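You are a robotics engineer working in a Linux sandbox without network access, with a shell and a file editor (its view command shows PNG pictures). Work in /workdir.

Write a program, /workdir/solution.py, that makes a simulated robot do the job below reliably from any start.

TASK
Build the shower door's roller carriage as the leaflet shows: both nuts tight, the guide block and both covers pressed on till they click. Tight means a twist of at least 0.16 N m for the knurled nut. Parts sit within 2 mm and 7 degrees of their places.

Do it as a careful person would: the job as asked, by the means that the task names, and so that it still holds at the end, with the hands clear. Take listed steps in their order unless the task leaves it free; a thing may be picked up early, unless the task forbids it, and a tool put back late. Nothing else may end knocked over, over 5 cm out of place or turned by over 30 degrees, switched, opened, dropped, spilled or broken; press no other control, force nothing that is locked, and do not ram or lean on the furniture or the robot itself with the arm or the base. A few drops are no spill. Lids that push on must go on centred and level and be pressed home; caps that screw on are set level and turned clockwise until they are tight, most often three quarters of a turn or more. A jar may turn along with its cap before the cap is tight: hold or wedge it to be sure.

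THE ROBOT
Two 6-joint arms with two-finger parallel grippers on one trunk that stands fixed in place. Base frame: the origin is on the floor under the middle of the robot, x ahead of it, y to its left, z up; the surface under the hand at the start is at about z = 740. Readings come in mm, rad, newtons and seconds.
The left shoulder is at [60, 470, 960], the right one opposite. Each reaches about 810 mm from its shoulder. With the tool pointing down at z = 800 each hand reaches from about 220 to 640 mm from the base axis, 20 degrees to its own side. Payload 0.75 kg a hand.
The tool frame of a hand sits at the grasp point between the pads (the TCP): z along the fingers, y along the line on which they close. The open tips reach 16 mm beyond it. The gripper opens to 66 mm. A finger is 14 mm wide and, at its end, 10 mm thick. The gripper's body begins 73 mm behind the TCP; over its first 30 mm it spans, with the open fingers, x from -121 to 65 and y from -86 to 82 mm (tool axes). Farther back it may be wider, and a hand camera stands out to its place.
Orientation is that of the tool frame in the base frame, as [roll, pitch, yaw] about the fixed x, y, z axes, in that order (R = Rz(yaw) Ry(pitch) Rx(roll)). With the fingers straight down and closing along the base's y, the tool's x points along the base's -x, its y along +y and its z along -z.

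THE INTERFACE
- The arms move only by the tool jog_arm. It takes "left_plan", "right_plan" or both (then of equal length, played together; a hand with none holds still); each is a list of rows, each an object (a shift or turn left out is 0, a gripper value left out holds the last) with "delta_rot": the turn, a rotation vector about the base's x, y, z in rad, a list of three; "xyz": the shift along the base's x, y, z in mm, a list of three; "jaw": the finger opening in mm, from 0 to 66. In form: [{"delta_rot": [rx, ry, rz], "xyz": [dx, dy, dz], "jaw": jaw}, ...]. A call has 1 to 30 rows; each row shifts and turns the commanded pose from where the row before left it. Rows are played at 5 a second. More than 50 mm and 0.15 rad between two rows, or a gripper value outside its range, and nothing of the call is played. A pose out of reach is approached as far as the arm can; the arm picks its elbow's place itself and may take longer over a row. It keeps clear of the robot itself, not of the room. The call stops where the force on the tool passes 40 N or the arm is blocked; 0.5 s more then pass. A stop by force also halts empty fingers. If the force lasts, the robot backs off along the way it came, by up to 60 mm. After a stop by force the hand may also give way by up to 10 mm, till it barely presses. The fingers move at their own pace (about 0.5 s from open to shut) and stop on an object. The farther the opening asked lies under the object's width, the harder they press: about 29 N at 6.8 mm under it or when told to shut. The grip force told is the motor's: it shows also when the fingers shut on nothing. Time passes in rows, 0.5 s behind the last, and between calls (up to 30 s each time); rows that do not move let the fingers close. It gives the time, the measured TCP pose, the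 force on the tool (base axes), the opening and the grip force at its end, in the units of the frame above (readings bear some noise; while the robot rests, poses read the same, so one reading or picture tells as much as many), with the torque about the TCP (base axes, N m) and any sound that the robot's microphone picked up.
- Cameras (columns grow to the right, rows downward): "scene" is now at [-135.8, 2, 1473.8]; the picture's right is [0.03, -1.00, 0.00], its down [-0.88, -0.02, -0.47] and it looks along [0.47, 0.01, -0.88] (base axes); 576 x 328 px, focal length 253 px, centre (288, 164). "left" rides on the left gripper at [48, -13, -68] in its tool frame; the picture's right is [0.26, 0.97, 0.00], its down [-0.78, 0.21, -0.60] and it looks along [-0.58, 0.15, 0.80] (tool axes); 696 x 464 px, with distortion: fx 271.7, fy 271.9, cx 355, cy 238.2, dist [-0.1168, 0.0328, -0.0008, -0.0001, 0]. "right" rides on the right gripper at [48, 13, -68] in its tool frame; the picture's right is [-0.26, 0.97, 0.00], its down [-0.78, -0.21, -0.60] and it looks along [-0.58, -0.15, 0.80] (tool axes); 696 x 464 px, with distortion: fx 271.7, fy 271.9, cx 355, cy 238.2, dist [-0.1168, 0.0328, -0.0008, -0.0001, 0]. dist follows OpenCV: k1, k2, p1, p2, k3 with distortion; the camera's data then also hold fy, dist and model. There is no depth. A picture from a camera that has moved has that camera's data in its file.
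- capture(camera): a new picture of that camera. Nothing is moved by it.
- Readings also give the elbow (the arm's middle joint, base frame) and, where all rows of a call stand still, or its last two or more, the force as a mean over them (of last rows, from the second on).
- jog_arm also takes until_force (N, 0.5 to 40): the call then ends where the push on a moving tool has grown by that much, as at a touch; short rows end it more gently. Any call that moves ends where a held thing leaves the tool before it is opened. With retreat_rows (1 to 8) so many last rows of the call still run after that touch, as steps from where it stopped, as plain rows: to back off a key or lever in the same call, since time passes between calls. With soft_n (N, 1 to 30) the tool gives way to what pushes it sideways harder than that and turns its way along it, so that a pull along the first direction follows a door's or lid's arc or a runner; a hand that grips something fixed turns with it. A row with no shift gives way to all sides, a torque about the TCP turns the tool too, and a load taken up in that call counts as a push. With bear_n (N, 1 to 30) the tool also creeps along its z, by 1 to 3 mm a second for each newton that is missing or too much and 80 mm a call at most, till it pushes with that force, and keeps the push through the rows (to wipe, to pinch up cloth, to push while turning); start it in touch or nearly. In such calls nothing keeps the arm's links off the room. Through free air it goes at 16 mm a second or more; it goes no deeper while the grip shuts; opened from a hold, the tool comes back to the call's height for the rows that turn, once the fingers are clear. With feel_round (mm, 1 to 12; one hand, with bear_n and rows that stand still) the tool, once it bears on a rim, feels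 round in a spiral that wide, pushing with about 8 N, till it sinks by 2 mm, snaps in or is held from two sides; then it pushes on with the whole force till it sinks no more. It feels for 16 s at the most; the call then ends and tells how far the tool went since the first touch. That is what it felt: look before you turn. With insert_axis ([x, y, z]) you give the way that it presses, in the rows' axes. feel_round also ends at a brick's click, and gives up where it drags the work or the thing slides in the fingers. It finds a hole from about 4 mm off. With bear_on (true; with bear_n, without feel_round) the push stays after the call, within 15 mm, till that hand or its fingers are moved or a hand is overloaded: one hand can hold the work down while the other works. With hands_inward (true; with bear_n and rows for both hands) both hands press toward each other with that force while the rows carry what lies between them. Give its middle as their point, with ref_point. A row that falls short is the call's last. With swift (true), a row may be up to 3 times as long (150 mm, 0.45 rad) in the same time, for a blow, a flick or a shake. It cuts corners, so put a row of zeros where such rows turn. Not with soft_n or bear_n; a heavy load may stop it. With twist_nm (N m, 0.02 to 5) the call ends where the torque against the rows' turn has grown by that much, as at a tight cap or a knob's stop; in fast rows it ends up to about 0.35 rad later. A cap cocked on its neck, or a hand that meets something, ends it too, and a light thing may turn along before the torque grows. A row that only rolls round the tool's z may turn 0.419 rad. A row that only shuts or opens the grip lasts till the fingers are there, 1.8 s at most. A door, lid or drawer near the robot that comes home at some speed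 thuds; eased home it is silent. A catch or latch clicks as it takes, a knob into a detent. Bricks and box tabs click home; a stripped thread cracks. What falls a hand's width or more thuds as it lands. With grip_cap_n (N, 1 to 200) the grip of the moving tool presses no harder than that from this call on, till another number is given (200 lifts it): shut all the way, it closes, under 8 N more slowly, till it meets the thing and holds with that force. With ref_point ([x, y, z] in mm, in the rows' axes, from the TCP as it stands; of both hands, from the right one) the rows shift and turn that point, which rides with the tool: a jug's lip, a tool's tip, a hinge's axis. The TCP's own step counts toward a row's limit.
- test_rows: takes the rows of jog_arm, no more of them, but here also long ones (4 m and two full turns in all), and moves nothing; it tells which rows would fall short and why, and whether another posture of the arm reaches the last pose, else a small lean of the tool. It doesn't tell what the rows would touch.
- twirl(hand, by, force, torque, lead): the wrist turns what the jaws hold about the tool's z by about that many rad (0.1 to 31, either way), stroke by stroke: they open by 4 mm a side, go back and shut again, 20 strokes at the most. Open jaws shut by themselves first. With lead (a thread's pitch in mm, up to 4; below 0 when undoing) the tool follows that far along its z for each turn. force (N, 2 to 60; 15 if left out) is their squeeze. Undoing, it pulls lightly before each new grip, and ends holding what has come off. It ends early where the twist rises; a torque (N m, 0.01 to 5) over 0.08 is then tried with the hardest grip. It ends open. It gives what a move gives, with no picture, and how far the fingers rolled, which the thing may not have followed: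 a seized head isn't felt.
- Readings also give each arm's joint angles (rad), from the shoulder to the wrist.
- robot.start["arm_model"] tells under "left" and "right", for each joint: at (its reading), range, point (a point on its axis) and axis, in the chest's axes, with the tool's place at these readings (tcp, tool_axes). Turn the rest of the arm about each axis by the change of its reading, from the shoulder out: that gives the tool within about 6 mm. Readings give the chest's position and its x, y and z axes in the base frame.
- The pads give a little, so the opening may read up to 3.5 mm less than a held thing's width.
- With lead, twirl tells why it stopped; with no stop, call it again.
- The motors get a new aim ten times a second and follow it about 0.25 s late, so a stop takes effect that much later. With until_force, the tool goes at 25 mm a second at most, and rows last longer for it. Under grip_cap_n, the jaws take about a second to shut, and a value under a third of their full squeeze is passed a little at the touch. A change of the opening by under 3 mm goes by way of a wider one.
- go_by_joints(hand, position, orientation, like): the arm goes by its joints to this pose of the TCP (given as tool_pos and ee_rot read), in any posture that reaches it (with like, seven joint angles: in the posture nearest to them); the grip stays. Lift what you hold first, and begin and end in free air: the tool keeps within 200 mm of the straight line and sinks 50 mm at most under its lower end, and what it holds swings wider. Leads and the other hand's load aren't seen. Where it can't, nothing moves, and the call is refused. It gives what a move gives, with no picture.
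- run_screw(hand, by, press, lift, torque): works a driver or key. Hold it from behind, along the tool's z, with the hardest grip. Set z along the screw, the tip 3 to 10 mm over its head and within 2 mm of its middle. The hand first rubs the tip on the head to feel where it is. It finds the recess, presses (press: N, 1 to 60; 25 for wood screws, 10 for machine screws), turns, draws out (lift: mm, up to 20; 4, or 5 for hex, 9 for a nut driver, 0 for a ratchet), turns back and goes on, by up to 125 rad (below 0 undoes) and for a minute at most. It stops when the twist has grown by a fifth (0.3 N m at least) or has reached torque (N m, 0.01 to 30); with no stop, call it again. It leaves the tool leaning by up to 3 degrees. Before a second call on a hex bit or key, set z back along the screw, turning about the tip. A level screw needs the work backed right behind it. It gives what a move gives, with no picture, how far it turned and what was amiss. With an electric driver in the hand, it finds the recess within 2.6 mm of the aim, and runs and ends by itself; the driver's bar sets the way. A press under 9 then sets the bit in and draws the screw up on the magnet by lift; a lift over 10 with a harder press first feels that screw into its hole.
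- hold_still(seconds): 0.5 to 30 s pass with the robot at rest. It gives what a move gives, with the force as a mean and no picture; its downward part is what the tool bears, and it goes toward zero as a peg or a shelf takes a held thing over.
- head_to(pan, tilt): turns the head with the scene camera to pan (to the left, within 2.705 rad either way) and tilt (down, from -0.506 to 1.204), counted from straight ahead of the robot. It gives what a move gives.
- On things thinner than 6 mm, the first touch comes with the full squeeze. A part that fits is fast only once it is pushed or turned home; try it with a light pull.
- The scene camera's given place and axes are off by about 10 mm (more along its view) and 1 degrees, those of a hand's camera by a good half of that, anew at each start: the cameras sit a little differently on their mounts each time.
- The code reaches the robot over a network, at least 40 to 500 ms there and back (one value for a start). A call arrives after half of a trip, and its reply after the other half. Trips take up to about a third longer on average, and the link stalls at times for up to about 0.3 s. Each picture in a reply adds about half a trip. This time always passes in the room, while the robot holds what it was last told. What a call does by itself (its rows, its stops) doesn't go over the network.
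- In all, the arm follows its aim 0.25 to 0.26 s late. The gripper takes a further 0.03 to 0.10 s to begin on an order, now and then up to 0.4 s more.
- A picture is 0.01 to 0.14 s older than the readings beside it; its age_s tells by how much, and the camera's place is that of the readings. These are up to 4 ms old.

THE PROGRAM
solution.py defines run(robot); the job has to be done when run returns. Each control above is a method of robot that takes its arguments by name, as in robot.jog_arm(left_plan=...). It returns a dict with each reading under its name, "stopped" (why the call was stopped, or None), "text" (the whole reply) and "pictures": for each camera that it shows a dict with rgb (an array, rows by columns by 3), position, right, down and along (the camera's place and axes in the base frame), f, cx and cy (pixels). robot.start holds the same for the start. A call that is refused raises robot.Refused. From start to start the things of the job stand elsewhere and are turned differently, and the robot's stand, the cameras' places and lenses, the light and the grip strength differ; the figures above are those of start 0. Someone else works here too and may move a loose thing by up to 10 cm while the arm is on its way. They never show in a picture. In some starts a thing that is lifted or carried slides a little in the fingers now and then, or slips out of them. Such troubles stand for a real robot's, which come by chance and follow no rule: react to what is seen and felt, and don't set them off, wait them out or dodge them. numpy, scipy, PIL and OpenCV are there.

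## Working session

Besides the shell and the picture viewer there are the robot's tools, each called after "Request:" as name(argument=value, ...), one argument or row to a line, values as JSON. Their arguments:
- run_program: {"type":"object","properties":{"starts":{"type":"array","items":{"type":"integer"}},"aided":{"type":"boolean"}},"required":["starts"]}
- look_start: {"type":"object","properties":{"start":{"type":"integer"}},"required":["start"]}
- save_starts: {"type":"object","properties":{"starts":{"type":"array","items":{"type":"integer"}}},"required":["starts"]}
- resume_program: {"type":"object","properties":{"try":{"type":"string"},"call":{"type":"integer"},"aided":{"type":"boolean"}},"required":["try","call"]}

Start 0 reads:
clock: 0.0
left_tool_pos: [289.4, -9.3, 983.4]
left_ee_rot: [3.128, -0.007, 3.141]
left_contact_force: [-0.3, -0.4, 0.2]
left_moment: [-0.01, -0.02, -0.01]
left_width: 66.0
left_grip_force: 0.1
left_joint angles: [1.124, 0.684, 0.0, 0.792, 0.002, 1.681, 1.124]
left_elbow: [159.2, 253.5, 1155.9]
right_tool_pos: [368.0, -363.5, 1059.6]
right_ee_rot: [-3.14, -0.007, -3.14]
right_contact_force: [0.0, 0.3, 0.2]
right_moment: [-0.01, -0.01, -0.01]
right_width: 65.7
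right_grip_force: 0.1
right_joint angles: [0.333, -0.106, 0.0, 1.695, 0.0, 1.56, 0.33]
right_elbow: [88.2, -461.4, 1262.1]
chest position: [-0.1, -0.0, 960.2]
chest axes: [[1.0, 0.0, 0.0], [0.0, 1.0, 0.0], [0.0, 0.0, 1.0]]
head pan, tilt: [0.026, 1.084]
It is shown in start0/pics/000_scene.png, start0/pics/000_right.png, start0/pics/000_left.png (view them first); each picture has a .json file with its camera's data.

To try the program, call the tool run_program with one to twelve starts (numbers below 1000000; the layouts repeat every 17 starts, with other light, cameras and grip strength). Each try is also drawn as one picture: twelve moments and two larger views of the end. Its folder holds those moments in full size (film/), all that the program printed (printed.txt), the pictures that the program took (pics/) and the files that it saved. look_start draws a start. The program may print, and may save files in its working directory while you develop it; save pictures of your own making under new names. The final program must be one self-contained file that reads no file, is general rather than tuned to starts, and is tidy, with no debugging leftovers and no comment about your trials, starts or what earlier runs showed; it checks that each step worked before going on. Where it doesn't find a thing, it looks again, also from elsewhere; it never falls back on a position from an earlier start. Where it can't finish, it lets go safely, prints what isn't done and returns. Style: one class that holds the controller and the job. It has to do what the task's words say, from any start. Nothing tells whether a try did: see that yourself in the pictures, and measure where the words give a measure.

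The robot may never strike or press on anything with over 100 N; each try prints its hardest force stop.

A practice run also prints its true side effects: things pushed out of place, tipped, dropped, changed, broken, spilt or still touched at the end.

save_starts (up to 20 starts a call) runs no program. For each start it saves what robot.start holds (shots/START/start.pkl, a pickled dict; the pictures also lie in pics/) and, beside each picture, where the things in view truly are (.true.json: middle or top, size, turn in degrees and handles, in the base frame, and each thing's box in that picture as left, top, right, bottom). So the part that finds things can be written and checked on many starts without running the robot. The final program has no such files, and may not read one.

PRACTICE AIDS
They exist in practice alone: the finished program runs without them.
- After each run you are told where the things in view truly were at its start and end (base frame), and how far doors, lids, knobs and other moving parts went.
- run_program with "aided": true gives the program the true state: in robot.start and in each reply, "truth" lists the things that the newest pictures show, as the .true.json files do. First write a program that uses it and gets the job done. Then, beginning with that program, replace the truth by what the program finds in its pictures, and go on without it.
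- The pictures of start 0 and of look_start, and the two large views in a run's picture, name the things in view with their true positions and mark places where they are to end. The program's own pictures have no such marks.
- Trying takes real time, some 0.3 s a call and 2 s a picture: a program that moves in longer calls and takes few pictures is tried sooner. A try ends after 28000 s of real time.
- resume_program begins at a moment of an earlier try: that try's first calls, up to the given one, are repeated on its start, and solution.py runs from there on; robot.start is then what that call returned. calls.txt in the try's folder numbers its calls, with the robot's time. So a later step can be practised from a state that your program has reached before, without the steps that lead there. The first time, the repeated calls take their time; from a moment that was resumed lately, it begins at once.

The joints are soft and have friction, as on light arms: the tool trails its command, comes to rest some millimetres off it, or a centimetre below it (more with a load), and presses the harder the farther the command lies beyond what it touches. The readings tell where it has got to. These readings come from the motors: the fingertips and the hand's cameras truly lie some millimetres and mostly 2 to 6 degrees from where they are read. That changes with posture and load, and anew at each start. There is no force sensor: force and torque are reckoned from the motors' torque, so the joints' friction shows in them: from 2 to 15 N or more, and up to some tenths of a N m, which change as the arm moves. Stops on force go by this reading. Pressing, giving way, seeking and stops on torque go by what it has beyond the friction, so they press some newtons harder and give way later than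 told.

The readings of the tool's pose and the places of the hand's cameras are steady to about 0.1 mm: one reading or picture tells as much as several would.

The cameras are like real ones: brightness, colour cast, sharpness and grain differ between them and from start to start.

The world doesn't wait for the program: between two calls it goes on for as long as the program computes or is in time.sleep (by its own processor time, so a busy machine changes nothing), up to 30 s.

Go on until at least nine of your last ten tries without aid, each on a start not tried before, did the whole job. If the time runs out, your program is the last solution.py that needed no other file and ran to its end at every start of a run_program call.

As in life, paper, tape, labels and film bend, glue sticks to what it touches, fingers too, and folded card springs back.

```bash
cd /workdir; ls -laR . | head -50; cat start0/pics/*.json
```

```text
.:
total 16
drwxr-xr-x  4 agent agent 4096 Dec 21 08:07 .
drwxr-xr-x 22 root  root  4096 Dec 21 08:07 ..
drwxr-xr-x  2 agent agent 4096 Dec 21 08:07 pics
drwxr-xr-x  3 agent agent 4096 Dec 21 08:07 start0

./pics:
total 8
drwxr-xr-x 2 agent agent 4096 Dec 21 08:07 .
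drwxr-xr-x 4 agent agent 4096 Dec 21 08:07 ..

./start0:
total 12
drwxr-xr-x 3 agent agent 4096 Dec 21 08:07 .
drwxr-xr-x 4 agent agent 4096 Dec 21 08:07 ..
drwxr-xr-x 2 agent agent 4096 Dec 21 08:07 pics

./start0/pics:
total 1012
drwxr-xr-x 2 agent agent   4096 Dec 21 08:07 .
drwxr-xr-x 3 agent agent   4096 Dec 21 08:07 ..
-rw-r--r-- 1 agent agent    275 Jan  1  1970 000_left.json
-rw-r--r-- 1 agent agent 410016 Jan  1  1970 000_left.png
-rw-r--r-- 1 agent agent    276 Jan  1  1970 000_right.json
-rw-r--r-- 1 agent agent 360150 Jan  1  1970 000_right.png
-rw-r--r-- 1 agent agent    195 Jan  1  1970 000_scene.json
-rw-r--r-- 1 agent agent 241538 Jan  1  1970 000_scene.png
{"position": [242.5, -23.8, 1050.6], "right": [-0.2553, 0.9667, 0.0161], "down": [0.7795, 0.1959, 0.5949], "along": [0.572, 0.1645, -0.8036], "f": 271.7, "cx": 355.0, "cy": 238.2, "fy": 271.9, "dist": [-0.1168, 0.0328, -0.0008, -0.0001, 0], "model": "radial", "age_s": 0.125}{"position": [320.8, -351.8, 1128.7], "right": [0.2546, 0.967, -0.002], "down": [0.7793, -0.204, 0.5924], "along": [0.5725, -0.1524, -0.8057], "f": 271.7, "cx": 355.0, "cy": 238.2, "fy": 271.9, "dist": [-0.1168, 0.0328, -0.0008, -0.0001, 0], "model": "radial", "age_s": 0.137}{"position": [-135.8, 2.0, 1473.8], "right": [0.0267, -0.9996, 0.0], "down": [-0.8837, -0.0236, -0.4674], "along": [0.4672, 0.0125, -0.8841], "f": 253.0, "cx": 288.0, "cy": 164.0, "age_s": 0.115}
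```

View /workdir/start0/pics/000_scene.png

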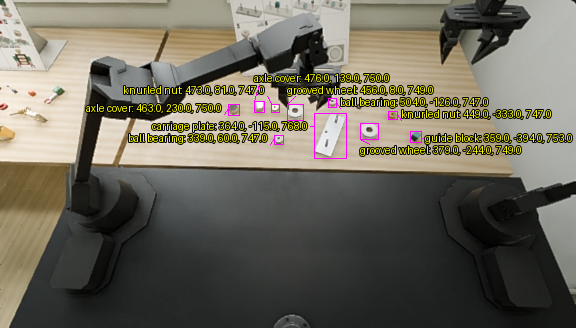

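View /workdir/start0/pics/000_left.png

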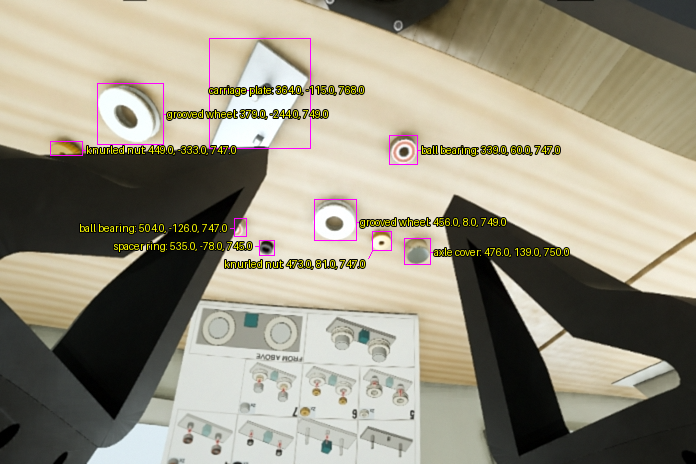

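View /workdir/start0/pics/000_right.png

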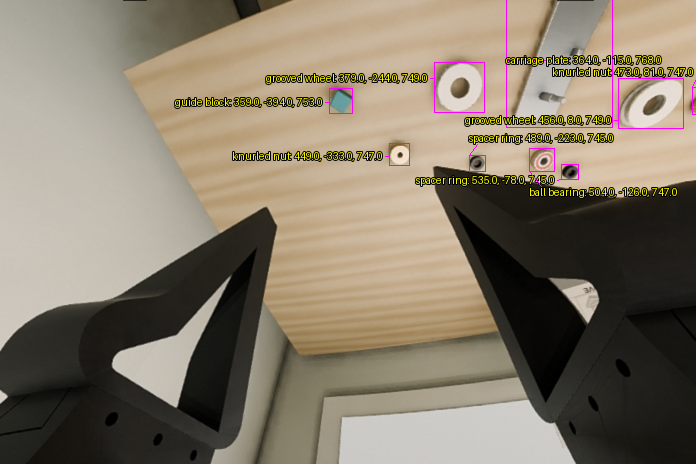

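Request:
save_starts(
  starts=[0,1,2,3,4,5,6,7,8,9,10,11,12,13,14,15,16],
)

```text
shots/0: start.pkl, pics/000_scene.true.json, pics/000_right.true.json, pics/000_left.true.json
shots/1: start.pkl, pics/000_scene.true.json, pics/000_right.true.json, pics/000_left.true.json
shots/2: start.pkl, pics/000_scene.true.json, pics/000_right.true.json, pics/000_left.true.json
shots/3: start.pkl, pics/000_scene.true.json, pics/000_right.true.json, pics/000_left.true.json
shots/4: start.pkl, pics/000_scene.true.json, pics/000_right.true.json, pics/000_left.true.json
shots/5: start.pkl, pics/000_scene.true.json, pics/000_right.true.json, pics/000_left.true.json
shots/6: start.pkl, pics/000_scene.true.json, pics/000_right.true.json, pics/000_left.true.json
shots/7: start.pkl, pics/000_scene.true.json, pics/000_right.true.json, pics/000_left.true.json
shots/8: start.pkl, pics/000_scene.true.json, pics/000_right.true.json, pics/000_left.true.json
shots/9: start.pkl, pics/000_scene.true.json, pics/000_right.true.json, pics/000_left.true.json
shots/10: start.pkl, pics/000_scene.true.json, pics/000_right.true.json, pics/000_left.true.json
shots/11: start.pkl, pics/000_scene.true.json, pics/000_right.true.json, pics/000_left.true.json
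shots/12: start.pkl, pics/000_scene.true.json, pics/000_right.true.json, pics/000_left.true.json
shots/13: start.pkl, pics/000_scene.true.json, pics/000_right.true.json, pics/000_left.true.json
shots/14: start.pkl, pics/000_scene.true.json, pics/000_right.true.json, pics/000_left.true.json
shots/15: start.pkl, pics/000_scene.true.json, pics/000_right.true.json, pics/000_left.true.json
shots/16: start.pkl, pics/000_scene.true.json, pics/000_right.true.json, pics/000_left.true.json
```

Request:
look_start(
  start=1,
)

```text
clock: 0.0
left_tool_pos: [326.8, 308.3, 1009.0]
left_ee_rot: [3.136, -0.007, -3.142]
left_contact_force: [0.3, -0.4, 0.8]
left_moment: [-0.02, 0.0, 0.02]
left_width: 65.9
left_grip_force: 0.1
left_joint angles: [0.545, -0.133, 0.0, 1.894, 0.0, 1.389, 0.545]
left_elbow: [74.3, 462.4, 1266.4]
right_tool_pos: [351.3, -43.5, 987.6]
right_ee_rot: [-3.131, -0.009, -3.14]
right_contact_force: [1.5, 0.8, 0.5]
right_moment: [-0.01, 0.06, -0.02]
right_width: 66.0
right_grip_force: 0.0
right_joint angles: [0.97, 0.606, 0.0, 0.918, 0.002, 1.632, 0.969]
right_elbow: [181.0, -288.0, 1173.1]
chest position: [0.1, -0.1, 960.1]
chest axes: [[1.0, 0.0, 0.0], [0.0, 1.0, 0.0], [0.0, 0.0, 1.0]]
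head pan, tilt: [0.091, 1.124]
pictures: runs/002_start1/pics/000_scene.png, runs/002_start1/pics/000_right.png, runs/002_start1/pics/000_left.png
```

```bash
cd /workdir; cat shots/0/pics/000_scene.true.json; echo; cat shots/0/pics/000_left.true.json; echo; python3 -c "
import pickle
d=pickle.load(open('shots/0/start.pkl','rb'))
for k,v in d.items():
    if k=='pictures':
        for c,p in v.items(): print(c,{kk:(vv if kk!='rgb' else vv.shape) for kk,vv in p.items()})
    else: print(k,repr(v))
"; nproc; free -g; python3 -V; pip list 2>/dev/null
```

```text
{"time_s": 0.0, "things": [{"name": "carriage plate", "centre": [364.0, -115.0, 768.0], "size": [170.0, 58.0, 56.0], "yaw": 159.0, "tilt": 0, "foot_top_z": [740.0, 796.0], "box": [314, 113, 346, 158]}, {"name": "spacer ring", "centre": [535.0, -78.0, 745.0], "size": [19.0, 19.0, 10.0], "yaw": 0.0, "tilt": 0, "foot_top_z": [740.0, 750.0]}, {"name": "ball bearing", "centre": [339.0, 60.0, 747.0], "size": [29.0, 29.0, 14.0], "yaw": 34.0, "tilt": 0, "foot_top_z": [740.0, 754.0], "box": [274, 135, 283, 144]}, {"name": "grooved wheel", "centre": [456.0, 8.0, 749.0], "size": [56.0, 55.0, 18.0], "yaw": 159.0, "tilt": 0, "foot_top_z": [740.0, 758.0], "box": [287, 104, 303, 120]}, {"name": "spacer ring", "centre": [489.0, -223.0, 745.0], "size": [19.0, 19.0, 10.0], "yaw": 118.0, "tilt": 0, "foot_top_z": [740.0, 750.0]}, {"name": "ball bearing", "centre": [504.0, -126.0, 747.0], "size": [29.0, 29.0, 14.0], "yaw": -66.0, "tilt": 0, "foot_top_z": [740.0, 754.0], "box": [328, 98, 336, 107]}, {"name": "grooved wheel", "centre": [379.0, -244.0, 749.0], "size": [56.0, 55.0, 18.0], "yaw": 125.0, "tilt": 0, "foot_top_z": [740.0, 758.0], "box": [360, 123, 378, 139]}, {"name": "knurled nut", "centre": [473.0, 81.0, 747.0], "size": [27.0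, 27.0, 14.0], "yaw": -146.0, "tilt": 0, "foot_top_z": [740.0, 754.0], "box": [271, 104, 279, 112]}, {"name": "axle cover", "centre": [463.0, 230.0, 750.0], "size": [35.0, 35.0, 21.0], "yaw": -49.0, "tilt": 0, "foot_top_z": [740.0, 761.0], "box": [228, 104, 239, 115]}, {"name": "knurled nut", "centre": [449.0, -333.0, 747.0], "size": [27.0, 27.0, 14.0], "yaw": -120.0, "tilt": 0, "foot_top_z": [740.0, 754.0], "box": [388, 111, 397, 119]}, {"name": "axle cover", "centre": [476.0, 139.0, 750.0], "size": [35.0, 35.0, 21.0], "yaw": 166.0, "tilt": 0, "foot_top_z": [740.0, 761.0], "box": [254, 101, 264, 112]}, {"name": "guide block", "centre": [359.0, -394.0, 753.0], "size": [22.0, 22.0, 26.0], "yaw": -46.0, "tilt": 0, "foot_top_z": [740.0, 766.0], "box": [410, 131, 421, 142]}]}
{"time_s": 0.0, "things": [{"name": "carriage plate", "centre": [364.0, -115.0, 768.0], "size": [170.0, 58.0, 56.0], "yaw": 159.0, "tilt": 0, "foot_top_z": [740.0, 796.0], "box": [209, 38, 310, 148]}, {"name": "spacer ring", "centre": [535.0, -78.0, 745.0], "size": [19.0, 19.0, 10.0], "yaw": 0.0, "tilt": 0, "foot_top_z": [740.0, 750.0], "box": [259, 240, 274, 255]}, {"name": "ball bearing", "centre": [339.0, 60.0, 747.0], "size": [29.0, 29.0, 14.0], "yaw": 34.0, "tilt": 0, "foot_top_z": [740.0, 754.0], "box": [389, 135, 417, 164]}, {"name": "grooved wheel", "centre": [456.0, 8.0, 749.0], "size": [56.0, 55.0, 18.0], "yaw": 159.0, "tilt": 0, "foot_top_z": [740.0, 758.0], "box": [314, 199, 356, 240]}, {"name": "spacer ring", "centre": [489.0, -223.0, 745.0], "size": [19.0, 19.0, 10.0], "yaw": 118.0, "tilt": 0, "foot_top_z": [740.0, 750.0]}, {"name": "ball bearing", "centre": [504.0, -126.0, 747.0], "size": [29.0, 29.0, 14.0], "yaw": -66.0, "tilt": 0, "foot_top_z": [740.0, 754.0], "box": [234, 218, 246, 236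]}, {"name": "grooved wheel", "centre": [379.0, -244.0, 749.0], "size": [56.0, 55.0, 18.0], "yaw": 125.0, "tilt": 0, "foot_top_z": [740.0, 758.0], "box": [97, 83, 163, 144]}, {"name": "knurled nut", "centre": [473.0, 81.0, 747.0], "size": [27.0, 27.0, 14.0], "yaw": -146.0, "tilt": 0, "foot_top_z": [740.0, 754.0], "box": [372, 231, 391, 250]}, {"name": "axle cover", "centre": [463.0, 230.0, 750.0], "size": [35.0, 35.0, 21.0], "yaw": -49.0, "tilt": 0, "foot_top_z": [740.0, 761.0]}, {"name": "knurled nut", "centre": [449.0, -333.0, 747.0], "size": [27.0, 27.0, 14.0], "yaw": -120.0, "tilt": 0, "foot_top_z": [740.0, 754.0], "box": [50, 141, 82, 155]}, {"name": "axle cover", "centre": [476.0, 139.0, 750.0], "size": [35.0, 35.0, 21.0], "yaw": 166.0, "tilt": 0, "foot_top_z": [740.0, 761.0], "box": [404, 238, 430, 264]}, {"name": "guide block", "centre": [359.0, -394.0, 753.0], "size": [22.0, 22.0, 26.0], "yaw": -46.0, "tilt": 0, "foot_top_z": [740.0, 766.0]}]}
stopped None
text 'clock: 0.0\nleft_tool_pos: [289.4, -9.3, 983.4]\nleft_ee_rot: [3.128, -0.007, 3.141]\nleft_contact_force: [-0.3, -0.4, 0.2]\nleft_moment: [-0.01, -0.02, -0.01]\nleft_width: 66.0\nleft_grip_force: 0.1\nleft_joint angles: [1.124, 0.684, 0.0, 0.792, 0.002, 1.681, 1.124]\nleft_elbow: [159.2, 253.5, 1155.9]\nright_tool_pos: [368.0, -363.5, 1059.6]\nright_ee_rot: [-3.14, -0.007, -3.14]\nright_contact_force: [0.0, 0.3, 0.2]\nright_moment: [-0.01, -0.01, -0.01]\nright_width: 65.7\nright_grip_force: 0.1\nright_joint angles: [0.333, -0.106, 0.0, 1.695, 0.0, 1.56, 0.33]\nright_elbow: [88.2, -461.4, 1262.1]\nchest position: [-0.1, -0.0, 960.2]\nchest axes: [[1.0, 0.0, 0.0], [0.0, 1.0, 0.0], [0.0, 0.0, 1.0]]\nhead pan, tilt: [0.026, 1.084]'
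clock 0.0
left_tool_pos [289.4, -9.3, 983.4]
left_ee_rot [3.128, -0.007, 3.141]
left_contact_force [-0.3, -0.4, 0.2]
left_moment [-0.01, -0.02, -0.01]
left_width 66.0
left_grip_force 0.1
left_joint angles [1.124, 0.684, 0.0, 0.792, 0.002, 1.681, 1.124]
left_elbow [159.2, 253.5, 1155.9]
right_tool_pos [368.0, -363.5, 1059.6]
right_ee_rot [-3.14, -0.007, -3.14]
right_contact_force [0.0, 0.3, 0.2]
right_moment [-0.01, -0.01, -0.01]
right_width 65.7
right_grip_force 0.1
right_joint angles [0.333, -0.106, 0.0, 1.695, 0.0, 1.56, 0.33]
right_elbow [88.2, -461.4, 1262.1]
chest position [-0.1, -0.0, 960.2]
chest axes [[1.0, 0.0, 0.0], [0.0, 1.0, 0.0], [0.0, 0.0, 1.0]]
head pan, tilt [0.026, 1.084]
scene {'position': array([-135.8,    2. , 1473.8]), 'right': array([ 0.0267, -0.9996,  0.    ]), 'down': array([-0.8837, -0.0236, -0.4674]), 'along': array([ 0.4672,  0.0125, -0.8841]), 'f': 253.0, 'cx': 288.0, 'cy': 164.0, 'age_s': 0.115, 'rgb': (328, 576, 3)}
right {'position': array([ 320.8, -351.8, 1128.7]), 'right': array([ 0.2546,  0.967 , -0.002 ]), 'down': array([ 0.7793, -0.204 ,  0.5924]), 'along': array([ 0.5725, -0.1524, -0.8057]), 'f': 271.7, 'cx': 355.0, 'cy': 238.2, 'fy': 271.9, 'dist': array([-1.168e-01,  3.280e-02, -8.000e-04, -1.000e-04,  0.000e+00]), 'model': 'radial', 'age_s': 0.137, 'rgb': (464, 696, 3)}
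left {'position': array([ 242.5,  -23.8, 1050.6]), 'right': array([-0.2553,  0.9667,  0.0161]), 'down': array([0.7795, 0.1959, 0.5949]), 'along': array([ 0.572 ,  0.1645, -0.8036]), 'f': 271.7, 'cx': 355.0, 'cy': 238.2, 'fy': 271.9, 'dist': array([-1.168e-01,  3.280e-02, -8.000e-04, -1.000e-04,  0.000e+00]), 'model': 'radial', 'age_s': 0.125, 'rgb': (464, 696, 3)}
arm_model {'left': {'at': [1.12417, 0.68399, 0.0, 0.79308, 0.00105, 1.67988, 1.12312], 'range': [[-3.05433, 3.05433], [-1.81514, 1.22173], [0.0, 0.0], [0.03491, 3.10669], [-3.05433, 3.05433], [-1.8326, 2.19911], [-3.05433, 3.05433]], 'point': [[60.0, 470.0, -48.0], [60.0, 470.0, 0.0], [60.0, 470.0, 0.0], [161.8, 257.4, 194.9], [247.8, 77.8, 213.6], [290.8, -12.0, 222.9], [290.0, -10.6, 118.2]], 'axis': [[0.0, 0.0, -1.0], [0.9019, 0.4319, 0.0], [0.0, 0.0, 0.0], [0.9019, 0.4319, 0.0], [-0.4301, 0.898, -0.0934], [0.9019, 0.4319, -0.001], [0.0076, -0.0136, 0.9999]], 'slides': [False, False, False, False, False, False, False], 'tcp': [289.4, -9.3, 23.2], 'tool_axes': [[-1.0, 0.0002, 0.0068], [0.0003, 0.9999, 0.0136], [-0.0068, 0.0136, -0.9999]]}, 'right': {'at': [0.33266, -0.10681, 0.0, 1.69524, 0.00035, 1.56067, 0.33004], 'range': [[-3.05433, 3.05433], [-1.81514, 1.22173], [0.0, 0.0], [0.03491, 3.10669], [-3.05433, 3.05433], [-1.8326, 2.19911], [-3.05433, 3.05433]], 'point': [[60.0, -470.0, -48.1], [60.0, -470.0, 0.0], [60.0, -470.0, 0.0], [85.8, -461.1, 304.6], [274.8, -395.8, 301.1], [369.3, -363.2, 299.3], [368.5, -363.4, 194.6]], 'axis': [[0.0, 0.0, 1.0], [-0.3265, 0.9452, 0.0], [0.0, 0.0, 0.0], [-0.3265, 0.9452, 0.0], [0.9451, 0.3264, -0.0176], [-0.3265, 0.9452, 0.0004], [-0.0073, -0.0021, -1.0]], 'slides': [False, False, False, False, False, False, False], 'tcp': [367.9, -363.6, 99.6], 'tool_axes': [[-1.0, -0.0017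, 0.0065], [-0.0017, 1.0, -0.0021], [-0.0065, -0.0021, -1.0]]}}
2
               total        used        free      shared  buff/cache   available
Mem:               3           0           3           0           0           3
Swap:              0           0           0
Python 3.13.15
```

View /workdir/runs/002_start1/pics/000_scene.png

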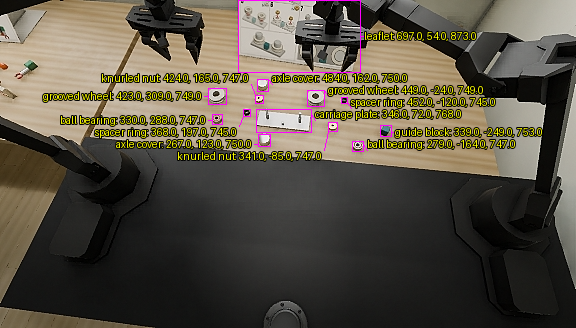

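View /workdir/runs/002_start1/pics/000_right.png

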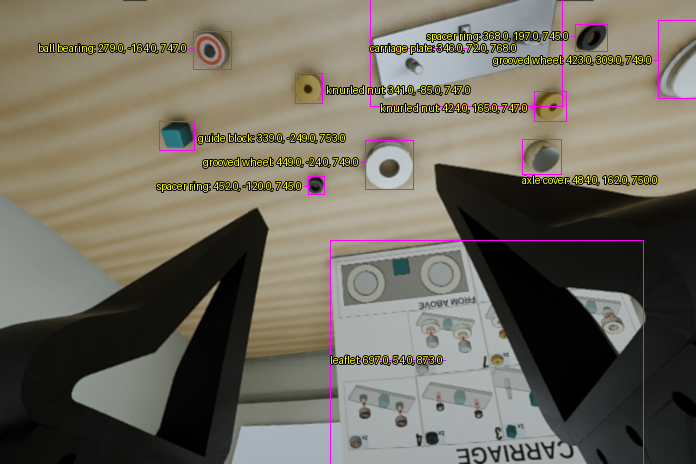

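```bash
cd /workdir; cat > /tmp/lay.py <<'E'
import json,pickle,glob
for s in range(17):
    d=pickle.load(open(f'shots/{s}/start.pkl','rb'))
    th=json.load(open(f'shots/{s}/pics/000_scene.true.json'))['things']
    print('==',s,d['left_tool_pos'],d['right_tool_pos'],d['head pan, tilt'],d['pictures']['scene']['position'],d['pictures']['scene']['f'],d['pictures']['left']['f'],d['pictures']['left']['cx'],d['chest position'])
    print('   '+'; '.join(f"{t['name'].split()[-1]} {[int(x) for x in t['centre']]}"+(f" {t['size']} yaw{t['yaw']} tilt{t['tilt']}" if t['name'] in('carriage plate','guide block','leaflet') else '') for t in th))
E
python3 /tmp/lay.py; python3 -c "
import numpy, scipy, cv2, PIL; print(numpy.__version__, scipy.__version__, cv2.__version__, PIL.__version__)
import importlib
for m in ['matplotlib','torch','sklearn','skimage','numba','mujoco']:
    try: importlib.import_module(m); print(m,'ok')
    except Exception as e: print(m,'no')
"; which gcc g++ cc
```

```text
== 0 [289.4, -9.3, 983.4] [368.0, -363.5, 1059.6] [0.026, 1.084] [-135.8    2.  1473.8] 253.0 271.7 355.0 [-0.1, -0.0, 960.2]
   plate [364, -115, 768] [170.0, 58.0, 56.0] yaw159.0 tilt0; ring [535, -78, 745]; bearing [339, 60, 747]; wheel [456, 8, 749]; ring [489, -223, 745]; bearing [504, -126, 747]; wheel [379, -244, 749]; nut [473, 81, 747]; cover [463, 230, 750]; nut [449, -333, 747]; cover [476, 139, 750]; block [359, -394, 753] [22.0, 22.0, 26.0] yaw-46.0 tilt0
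== 1 [326.8, 308.3, 1009.0] [351.3, -43.5, 987.6] [0.091, 1.124] [-139.3    6.2 1471. ] 266.0 271.7 355.0 [0.1, -0.1, 960.1]
   plate [346, 72, 768] [170.0, 58.0, 56.0] yaw-92.0 tilt0; ring [368, 197, 745]; bearing [330, 288, 747]; wheel [423, 309, 749]; ring [452, -120, 745]; bearing [279, -164, 747]; wheel [449, -24, 749]; nut [341, -85, 747]; cover [267, 123, 750]; nut [424, 165, 747]; cover [484, 162, 750]; block [339, -249, 753] [22.0, 22.0, 26.0] yaw-110.0 tilt0; leaflet [697, 54, 873] [420.0, 193.0, 265.0] yaw-96.0 tilt0
== 2 [391.0, 148.4, 976.9] [315.1, -162.0, 1048.0] [0.089, 1.098] [-137.1    6.3 1472.8] 267.7 271.7 355.0 [-0.0, 0.0, 959.9]
   plate [396, -48, 768] [170.0, 58.0, 56.0] yaw8.0 tilt0; ring [237, 5, 745]; bearing [550, 113, 747]; wheel [427, 218, 749]; ring [398, -334, 745]; bearing [348, 30, 747]; wheel [431, -204, 749]; nut [547, -64, 747]; cover [452, -135, 750]; nut [417, 109, 747]; cover [559, -215, 750]; block [245, -209, 753] [22.0, 22.0, 26.0] yaw134.0 tilt0; leaflet [722, -27, 873] [420.0, 193.0, 265.0] yaw-87.0 tilt0
== 3 [374.9, 184.3, 987.8] [338.5, -103.0, 1011.1] [-0.316, 1.026] [-135.   -23.5 1478.1] 214.4 271.7 355.0 [0.0, -0.0, 960.1]
   plate [289, 36, 768] [170.0, 58.0, 56.0] yaw87.0 tilt0; ring [326, -105, 745]; bearing [398, 236, 747]; wheel [486, 34, 749]; ring [246, -219, 745]; bearing [504, -216, 747]; wheel [480, -304, 749]; nut [383, -99, 747]; cover [388, 162, 750]; nut [341, 249, 747]; cover [400, -177, 750]; block [501, -65, 753] [22.0, 22.0, 26.0] yaw-43.0 tilt0; leaflet [675, -136, 873] [420.0, 193.0, 265.0] yaw-95.0 tilt0
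== 4 [400.4, 292.2, 1060.5] [341.1, -94.0, 978.9] [0.017, 1.107] [-1.3760e+02  1.2000e+00  1.4723e+03] 238.8 271.7 355.0 [-0.1, 0.0, 959.9]
   plate [288, 65, 768] [170.0, 58.0, 56.0] yaw-87.0 tilt0; ring [478, 14, 745]; bearing [335, 254, 747]; wheel [392, 36, 749]; ring [430, -142, 745]; bearing [490, 114, 747]; wheel [501, -112, 749]; cover [430, 137, 750]; nut [298, 189, 747]; cover [274, -225, 750]; block [223, -50, 753] [22.0, 22.0, 26.0] yaw-103.0 tilt0; leaflet [677, 14, 873] [420.0, 193.0, 265.0] yaw-92.0 tilt0
== 5 [360.4, 212.1, 1025.1] [340.3, -97.5, 1033.2] [0.148, 0.984] [-128.9   11.7 1481.2] 232.8 271.7 355.0 [0.0, 0.1, 960.1]
   plate [462, 74, 768] [170.0, 58.0, 56.0] yaw-86.0 tilt0; ring [473, 356, 745]; bearing [365, 189, 747]; wheel [601, 191, 749]; ring [572, 100, 745]; bearing [433, -74, 747]; wheel [540, -207, 749]; nut [502, -267, 747]; cover [429, 284, 750]; nut [359, 128, 747]; cover [543, -59, 750]; block [638, -134, 753] [22.0, 22.0, 26.0] yaw-173.0 tilt0
== 6 [415.4, 338.2, 1001.0] [289.7, 5.5, 1039.0] [-0.094, 1.112] [-138.3   -6.5 1471.9] 253.0 271.7 355.0 [-0.1, 0.1, 960.2]
   plate [321, 155, 768] [170.0, 58.0, 56.0] yaw107.0 tilt0; ring [497, 187, 745]; bearing [376, 286, 747]; wheel [325, 393, 749]; ring [369, -33, 745]; bearing [442, 240, 747]; wheel [255, -78, 749]; nut [500, -225, 747]; cover [564, 267, 750]; nut [465, -67, 747]; cover [524, -2, 750]; block [322, -89, 753] [22.0, 22.0, 26.0] yaw17.0 tilt0
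== 7 [400.2, 217.9, 990.4] [342.9, -88.8, 1004.8] [-0.367, 1.122] [-143.4  -24.4 1471.2] 266.9 271.7 355.0 [-0.1, 0.1, 960.0]
   plate [458, 111, 768] [170.0, 58.0, 56.0] yaw170.0 tilt0; ring [342, 200, 745]; bearing [439, 34, 747]; wheel [419, 202, 749]; ring [377, -237, 745]; bearing [380, -370, 747]; wheel [261, -251, 749]; nut [384, -320, 747]; cover [344, -84, 750]; nut [535, -25, 747]; cover [271, 41, 750]; block [412, -175, 753] [22.0, 22.0, 26.0] yaw-94.0 tilt0; leaflet [724, 19, 873] [420.0, 193.0, 265.0] yaw-91.0 tilt0
== 8 [318.7, 155.5, 1049.5] [344.1, -83.7, 1009.2] [0.0, 0.887] [-121.1    0.  1489.4] 241.7 271.7 355.0 [0.1, -0.1, 960.1]
   plate [475, 91, 768] [170.0, 58.0, 56.0] yaw177.0 tilt0; ring [592, 189, 745]; bearing [417, -68, 747]; wheel [505, 192, 749]; ring [420, -6, 745]; bearing [540, -273, 747]; wheel [443, -186, 749]; nut [481, -56, 747]; cover [646, 126, 750]; nut [330, 8, 747]; cover [339, 199, 750]; block [570, -90, 753] [22.0, 22.0, 26.0] yaw-176.0 tilt0
== 9 [378.8, 177.8, 977.4] [342.6, -88.1, 974.1] [-0.143, 0.946] [-126.1  -11.7 1484.4] 249.1 271.7 355.0 [0.0, 0.0, 960.0]
   plate [365, -19, 768] [170.0, 58.0, 56.0] yaw10.0 tilt0; ring [566, 291, 745]; bearing [350, 184, 747]; wheel [299, 102, 749]; ring [557, 182, 745]; bearing [339, -263, 747]; wheel [358, -135, 749]; nut [554, -160, 747]; cover [495, 172, 750]; nut [645, 195, 747]; cover [498, 8, 750]; block [506, -158, 753] [22.0, 22.0, 26.0] yaw-172.0 tilt0; leaflet [746, -55, 873] [420.0, 193.0, 265.0] yaw-91.0 tilt0
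== 10 [377.1, 315.7, 973.1] [344.7, -80.3, 983.6] [0.023, 0.97] [-127.     1.8 1482.3] 246.1 271.7 355.0 [0.0, 0.1, 960.1]
   plate [256, 27, 768] [170.0, 58.0, 56.0] yaw-93.0 tilt0; bearing [375, 271, 747]; wheel [467, 292, 749]; ring [380, -74, 745]; bearing [404, -128, 747]; wheel [379, 130, 749]; nut [467, -76, 747]; cover [449, -11, 750]; nut [390, 17, 747]; cover [463, -212, 750]; block [277, -128, 753] [22.0, 22.0, 26.0] yaw-62.0 tilt0; leaflet [669, -22, 873] [420.0, 193.0, 265.0] yaw-79.0 tilt0
== 11 [374.9, 184.3, 985.6] [376.9, -180.3, 979.9] [0.073, 0.819] [-117.2    6.5 1495.3] 232.1 271.7 355.0 [0.1, 0.0, 960.0]
   plate [389, -6, 768] [170.0, 58.0, 56.0] yaw-91.0 tilt0; ring [476, -70, 745]; bearing [545, 81, 747]; wheel [515, 209, 749]; ring [392, 139, 745]; bearing [321, 111, 747]; wheel [439, -178, 749]; nut [469, 151, 747]; cover [352, 213, 750]; nut [583, -86, 747]; cover [316, -71, 750]; block [490, 22, 753] [22.0, 22.0, 26.0] yaw-166.0 tilt0; leaflet [728, -86, 873] [420.0, 193.0, 265.0] yaw-89.0 tilt0
== 12 [264.4, 119.8, 1075.9] [318.1, -156.7, 1080.1] [-0.222, 0.897] [-124.   -18.7 1488.4] 270.5 271.7 355.0 [-0.0, 0.2, 960.0]
   plate [285, -6, 768] [170.0, 58.0, 56.0] yaw122.0 tilt0; ring [441, 10, 745]; bearing [518, 266, 747]; wheel [531, 1, 749]; ring [340, -289, 745]; bearing [429, 83, 747]; wheel [326, -227, 749]; nut [401, -41, 747]; cover [366, 136, 750]; nut [316, 275, 747]; cover [435, -112, 750]; block [421, -321, 753] [22.0, 22.0, 26.0] yaw-128.0 tilt0
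== 13 [334.2, 118.2, 1053.6] [376.7, -182.4, 1004.1] [-0.019, 0.934] [-124.4   -1.5 1485.4] 252.2 271.7 355.0 [-0.1, 0.2, 960.2]
   plate [414, 7, 768] [170.0, 58.0, 56.0] yaw-167.0 tilt0; ring [456, -87, 745]; bearing [423, 99, 747]; wheel [548, 251, 749]; ring [451, -226, 745]; bearing [523, 145, 747]; wheel [613, -268, 749]; nut [433, -280, 747]; cover [515, -103, 750]; nut [497, -200, 747]; cover [351, -155, 750]; block [533, -370, 753] [22.0, 22.0, 26.0] yaw-87.0 tilt0
== 14 [346.5, 72.5, 1038.6] [339.9, -244.0, 1051.2] [-0.058, 1.044] [-132.7   -4.3 1476.7] 247.3 271.7 355.0 [-0.1, -0.1, 960.1]
   plate [305, -88, 768] [170.0, 58.0, 56.0] yaw-171.0 tilt0; ring [238, 170, 745]; bearing [340, 212, 747]; wheel [467, -81, 749]; ring [270, 22, 745]; bearing [399, 145, 747]; wheel [444, -338, 749]; nut [351, -213, 747]; cover [327, 116, 750]; nut [403, 241, 747]; cover [503, 69, 750]; block [471, -146, 753] [22.0, 22.0, 26.0] yaw-65.0 tilt0; leaflet [667, -53, 873] [420.0, 193.0, 265.0] yaw-89.0 tilt0
== 15 [315.8, 160.6, 1071.2] [335.2, -112.9, 1003.8] [0.318, 0.983] [-131.9   24.7 1481.4] 263.1 271.7 355.0 [0.2, 0.3, 959.9]
   plate [402, 48, 768] [170.0, 58.0, 56.0] yaw-97.0 tilt0; bearing [382, 415, 747]; wheel [496, -49, 749]; ring [347, -120, 745]; bearing [289, 88, 747]; wheel [482, -152, 749]; nut [446, -279, 747]; cover [505, 54, 750]; nut [534, 123, 747]; cover [567, 32, 750]; block [277, -57, 753] [22.0, 22.0, 26.0] yaw114.0 tilt0
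== 16 [356.8, 219.2, 1074.4] [275.2, -91.1, 1071.6] [-0.154, 0.869] [-121.   -13.4 1490.9] 262.4 271.7 355.0 [-0.1, 0.0, 960.0]
   plate [343, 42, 768] [170.0, 58.0, 56.0] yaw100.0 tilt0; ring [238, 181, 745]; bearing [441, 204, 747]; wheel [491, 36, 749]; ring [341, -225, 745]; bearing [398, -189, 747]; wheel [357, -107, 749]; nut [285, -179, 747]; cover [245, 77, 750]; nut [556, 232, 747]; cover [464, -44, 750]; block [510, -100, 753] [22.0, 22.0, 26.0] yaw-161.0 tilt0
2.3.5 1.16.1 4.12.0 12.3.0
matplotlib no
torch no
sklearn no
skimage no
numba no
mujoco okwhich: no gcc in (/usr/local/sbin:/usr/local/bin:/usr/sbin:/usr/bin:/sbin:/bin)
which: no g++ in (/usr/local/sbin:/usr/local/bin:/usr/sbin:/usr/bin:/sbin:/bin)
which: no cc in (/usr/local/sbin:/usr/local/bin:/usr/sbin:/usr/bin:/sbin:/bin)
```

```bash
mkdir -p /workdir/dev; cd /workdir; cat > solution.py <<'E'
import numpy as np, time, pickle
from scipy.spatial.transform import Rotation as Rot
def rpy(v): return Rot.from_euler('xyz',v).as_matrix()
DOWN=np.diag([-1.,1,-1])
class X:
    def __init__(s,robot):
        s.r=robot; s.last=robot.start
        s.cmd={h:(np.array(s.last[h+'_tool_pos'],float),rpy(s.last[h+'_ee_rot'])) for h in('left','right')}
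    def move(s,h,p,R,jaw=None,**k):
        p0,R0=s.cmd[h]
        d=np.array(p)-p0; w=Rot.from_matrix(R@R0.T).as_rotvec()
        n=int(max(1,np.ceil(np.linalg.norm(d)/30),np.ceil(np.linalg.norm(w)/0.12)))
        rows=[{'xyz':list(d/n),'delta_rot':list(w/n)} for _ in range(n)]
        if jaw is not None:
            for r in rows: r['jaw']=jaw
        t=time.time()
        o=s.r.jog_arm(**{h+'_plan':rows},**k)
        s.cmd[h]=(np.array(p,float),R); s.last=o
        print('move',h,np.round(p,1),'->',o['text'],list(o['pictures']),time.time()-t,flush=True)
        return o
def run(robot):
    x=X(robot)
    print([m for m in dir(robot) if not m.startswith('__')])
    print(robot.start.get('truth'))
    Ry=lambda a:Rot.from_euler('y',a).as_matrix()
    Rz=lambda a:Rot.from_euler('z',a).as_matrix()
    x.move('right',[351,-200,990],DOWN)
    x.move('left',[480,130,900],Rz(-0.3)@Ry(-0.5)@DOWN)
    o=robot.capture(camera='left'); print(o.keys(),o['text'])
    x.move('left',[560,100,900],Rz(-0.3)@Ry(-0.6)@DOWN)
    o=robot.capture(camera='left')
    x.move('left',[560,0,900],Rz(-0.4)@Ry(-0.6)@DOWN)
    o=robot.capture(camera='left')
    x.move('left',[580,60,870],Rz(-0.3)@Ry(-0.6)@DOWN)
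    o=robot.capture(camera='left')
    x.move('left',[346,110,850],DOWN)
    o=robot.capture(camera='left')
    x.move('left',[346,72,820],DOWN)
    o=robot.capture(camera='left')
    o=robot.head_to(pan=0.06,tilt=0.6); print(o['text'],list(o['pictures']))
    o=robot.capture(camera='scene')
E
```

```text
(no output)
```

Request:
run_program(
  starts=[1],
  aided=true,
)

```text
start 1: the program ran to its end; ended at 18 s after 15 calls; force stops 0; side effects: none; picture: runs/003_start1/film.png
truly, at the start (base frame, mm): carriage plate middle [346.0, 72.0, 768.0], turned -92.0 degrees; spacer ring middle [368.0, 197.0, 745.0], turned -56.0 degrees; ball bearing middle [330.0, 288.0, 747.0], turned -4.0 degrees; grooved wheel middle [423.0, 309.0, 749.0], turned 89.0 degrees; spacer ring middle [452.0, -120.0, 745.0], turned -106.0 degrees; ball bearing middle [279.0, -164.0, 747.0], turned -153.0 degrees; grooved wheel middle [449.0, -24.0, 749.0], turned 105.0 degrees; knurled nut middle [341.0, -85.0, 747.0], turned 151.0 degrees; axle cover middle [267.0, 123.0, 750.0], turned 144.0 degrees; knurled nut middle [424.0, 165.0, 747.0], turned -2.0 degrees; axle cover middle [484.0, 162.0, 750.0], turned 137.0 degrees; guide block middle [339.0, -249.0, 753.0], turned -110.0 degrees; leaflet middle [697.0, 54.0, 873.0], turned -96.0 degrees
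truly, at the end (base frame, mm): carriage plate middle [346.0, 72.0, 768.0], turned -92.0 degrees; spacer ring middle [368.0, 197.0, 745.0], turned -56.0 degrees; ball bearing middle [330.0, 288.0, 747.0], turned -4.0 degrees; grooved wheel middle [423.0, 309.0, 749.0], turned 89.0 degrees; spacer ring middle [452.0, -120.0, 745.0], turned -106.0 degrees; ball bearing middle [279.0, -164.0, 747.0], turned -153.0 degrees; grooved wheel middle [449.0, -24.0, 749.0], turned 105.0 degrees; knurled nut middle [341.0, -85.0, 747.0], turned 151.0 degrees; axle cover middle [267.0, 123.0, 750.0], turned 144.0 degrees; knurled nut middle [424.0, 165.0, 747.0], turned -2.0 degrees; axle cover middle [484.0, 162.0, 750.0], turned 137.0 degrees; guide block middle [339.0, -249.0, 753.0], turned -110.0 degrees; leaflet middle [697.0, 54.0, 873.0], turned -96.0 degrees
chest axes: [[1.0, 0.0, 0.0], [0.0, 1.0, 0.0], [0.0, 0.0, 1.0]]
head pan, tilt: [0.091, 1.124] [] 1.305241584777832
move left [346 110 850] -> clock: 13.3
left_tool_pos: [346.8, 115.0, 834.5]
left_ee_rot: [3.118, -0.005, 3.142]
left_contact_force: [8.5, -9.5, -5.2]
left_moment: [-0.21, -0.2, -0.05]
left_width: 65.9
left_grip_force: 0.0
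left_joint angles: [0.895, 0.532, 0.0, 1.578, -0.012, 1.054, 0.901]
left_elbow: [187.4, 309.4, 1187.3]
right_tool_pos: [349.3, -200.5, 987.9]
right_ee_rot: [-3.133, -0.014, -3.14]
right_contact_force: [6.0, 6.1, 0.0]
right_moment: [-0.16, 0.06, 0.01]
right_width: 66.0
right_grip_force: 0.1
right_joint angles: [0.749, 0.154, 0.0, 1.618, 0.003, 1.386, 0.745]
right_elbow: [138.4, -398.6, 1246.7]
left joints allow a turn about the tool's z of: [3.84, -2.094]
chest position: [0.1, -0.1, 960.1]
chest axes: [[1.0, 0.0, 0.0], [0.0, 1.0, 0.0], [0.0, 0.0, 1.0]]
head pan, tilt: [0.091, 1.124] [] 2.4130823612213135
move left [346  72 820] -> clock: 14.9
left_tool_pos: [344.2, 78.3, 820.7]
left_ee_rot: [3.134, 0.005, -3.141]
left_contact_force: [-6.5, 10.6, 2.6]
left_moment: [0.16, 0.06, -0.03]
left_width: 65.9
left_grip_force: 0.1
left_joint angles: [0.946, 0.625, 0.0, 1.464, -0.009, 1.056, 0.949]
left_elbow: [192.0, 287.2, 1169.4]
right_tool_pos: [349.3, -200.6, 988.0]
right_ee_rot: [-3.133, -0.014, -3.14]
right_contact_force: [6.2, 5.3, -0.5]
right_moment: [-0.13, 0.07, 0.0]
right_width: 66.0
right_grip_force: 0.0
right_joint angles: [0.749, 0.152, 0.0, 1.618, 0.003, 1.386, 0.745]
right_elbow: [138.4, -398.6, 1246.7]
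left joints allow a turn about the tool's z of: [4.014, -2.094]
chest position: [0.1, -0.1, 960.1]
chest axes: [[1.0, 0.0, 0.0], [0.0, 1.0, 0.0], [0.0, 0.0, 1.0]]
head pan, tilt: [0.091, 1.124] [] 1.2471396923065186
clock: 17.0
left_tool_pos: [344.7, 76.9, 820.1]
left_ee_rot: [3.136, 0.006, -3.141]
left_contact_force: [-5.7, 9.5, 1.9]
left_moment: [0.06, 0.0, -0.05]
left_width: 65.9
left_grip_force: 0.1
left_joint angles: [0.946, 0.628, 0.0, 1.457, -0.009, 1.056, 0.949]
left_elbow: [188.2, 288.4, 1165.3]
right_tool_pos: [349.3, -200.8, 988.0]
right_ee_rot: [-3.134, -0.014, 3.142]
right_contact_force: [4.9, 4.8, -1.1]
right_moment: [-0.14, 0.04, 0.0]
right_width: 66.0
right_grip_force: 0.1
right_joint angles: [0.747, 0.152, 0.0, 1.62, 0.003, 1.386, 0.745]
right_elbow: [134.1, -399.2, 1247.0]
chest position: [0.1, -0.1, 960.1]
chest axes: [[1.0, 0.0, 0.0], [0.0, 1.0, 0.0], [0.0, 0.0, 1.0]]
head pan, tilt: [0.061, 0.602] []
```

```bash
cd /workdir/runs/003_start1; ls . pics film; head -60 printed.txt | cut -c1-700; cat calls.txt | cut -c1-200
```

```text
.:
calls.txt
film
film.png
pics
printed.txt
solution.py

film:
00_0s.png
01_0s.png
02_7s.png
03_7s.png
04_7s.png
05_13s.png
06_13s.png
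07_17s.png
08_17s.png
09_17s.png
10_18s.png
11_18s.png

pics:
000_left.json
000_left.png
000_right.json
000_right.png
000_scene.json
000_scene.png
003_left.json
003_left.png
006_left.json
006_left.png
008_left.json
008_left.png
010_left.json
010_left.png
013_left.json
013_left.png
015_left.json
015_left.png
017_scene.json
017_scene.png
['Refused', '_answer', '_n', 'start']
[{'name': 'carriage plate', 'centre': [346.0, 72.0, 768.0], 'size': [170.0, 58.0, 56.0], 'yaw': -92.0, 'tilt': 0, 'foot_top_z': [740.0, 796.0]}, {'name': 'spacer ring', 'centre': [368.0, 197.0, 745.0], 'size': [19.0, 19.0, 10.0], 'yaw': -56.0, 'tilt': 0, 'foot_top_z': [740.0, 750.0]}, {'name': 'ball bearing', 'centre': [330.0, 288.0, 747.0], 'size': [29.0, 29.0, 14.0], 'yaw': -4.0, 'tilt': 0, 'foot_top_z': [740.0, 754.0]}, {'name': 'grooved wheel', 'centre': [423.0, 309.0, 749.0], 'size': [56.0, 55.0, 18.0], 'yaw': 89.0, 'tilt': 0, 'foot_top_z': [740.0, 758.0]}, {'name': 'spacer ring', 'centre': [452.0, -120.0, 745.0], 'size': [19.0, 19.0, 10.0], 'yaw': -106.0, 'tilt': 0, 'foot_top_z': [740.
move right [ 351 -200  990] -> clock: 1.9
left_tool_pos: [326.7, 308.3, 1009.2]
left_ee_rot: [3.136, -0.007, -3.142]
left_contact_force: [-3.1, 1.7, -2.5]
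left_moment: [-0.08, -0.22, 0.0]
left_width: 65.9
left_grip_force: 0.0
left_joint angles: [0.545, -0.133, 0.0, 1.894, 0.0, 1.391, 0.545]
left_elbow: [74.3, 462.4, 1266.4]
right_tool_pos: [349.8, -198.0, 988.0]
right_ee_rot: [-3.131, -0.014, -3.138]
right_contact_force: [9.4, 9.6, 2.9]
right_moment: [-0.24, 0.18, -0.01]
right_width: 66.0
right_grip_force: 0.0
right_joint angles: [0.752, 0.161, 0.0, 1.607, 0.003, 1.391, 0.749]
right_elbow: [140.1, -396.6, 1247.1]
right joints allow a turn about the tool's z of: [2.269, -3.665]
chest position: [0.1, -0.1, 960.1]
chest axes: [[1.0, 0.0, 0.0], [0.0, 1.0, 0.0], [0.0, 0.0, 1.0]]
head pan, tilt: [0.091, 1.124] [] 1.872603178024292
move left [480 130 900] -> clock: 4.5
left_tool_pos: [475.6, 136.2, 898.0]
left_ee_rot: [3.138, 0.491, 2.843]
left_contact_force: [-7.2, 8.5, 1.0]
left_moment: [0.17, 0.22, 0.11]
left_width: 65.9
left_grip_force: 0.1
left_joint angles: [0.756, 0.429, 0.0, 1.604, -0.337, 0.693, 0.672]
left_elbow: [192.3, 347.5, 1205.8]
right_tool_pos: [349.6, -199.7, 987.4]
right_ee_rot: [-3.131, -0.014, -3.14]
right_contact_force: [9.1, 9.6, 1.7]
right_moment: [-0.24, 0.15, 0.0]
right_width: 66.0
right_grip_force: 0.1
right_joint angles: [0.749, 0.157, 0.0, 1.614, 0.003, 1.388, 0.745]
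right_elbow: [136.1, -401.2, 1247.3]
left joints allow a turn about the tool's z of: [3.665, -2.269]
chest position: [0.1, -0.1, 960.1]
chest axes: [[1.0, 0.0, 0.0], [0.0, 1.0, 0.0], [0.0, 0.0, 1.0]]
head pan, tilt: [0.091, 1.124] [] 2.1220204830169678
dict_keys(['stopped', 'text', 'taken', 'truth', 'pictures']) taken
move left [560 100 900] -> clock: 6.4
left_tool_pos: [556.5, 101.2, 896.7]
left_ee_rot: [-3.14, 0.59, 2.836]
left_contact_force: [-11.2, 9.5, 0.4]
left_moment: [-0.17, -0.14, -0.07]
left_width: 65.9
left_grip_force: 0.1
left_joint angles: [0.709, 0.66, 0.0, 1.243, -0.339, 0.716, 0.6]
left_elbow: [234.2, 320.3, 1161.7]
right_tool_pos: [349.5, -199.9, 987.4]
right_ee_rot: [-3.131, -0.014, -3.14]
right_contact_force: [8.2, 8.9, 1.3]
right_moment: [-0.23, 0.12, 0.02]
right_width: 66.0
right_grip_force: 0.1
1 1.9 s jog_arm
2 4.5 s jog_arm
3 4.8 s capture
4 6.4 s jog_arm
5 6.7 s capture
6 8.4 s jog_arm
7 8.7 s capture
8 10.2 s jog_arm
9 10.5 s capture
10 13.3 s jog_arm
11 13.6 s capture
12 14.9 s jog_arm
13 15.2 s capture
14 17.0 s head_to
15 17.2 s capture
```

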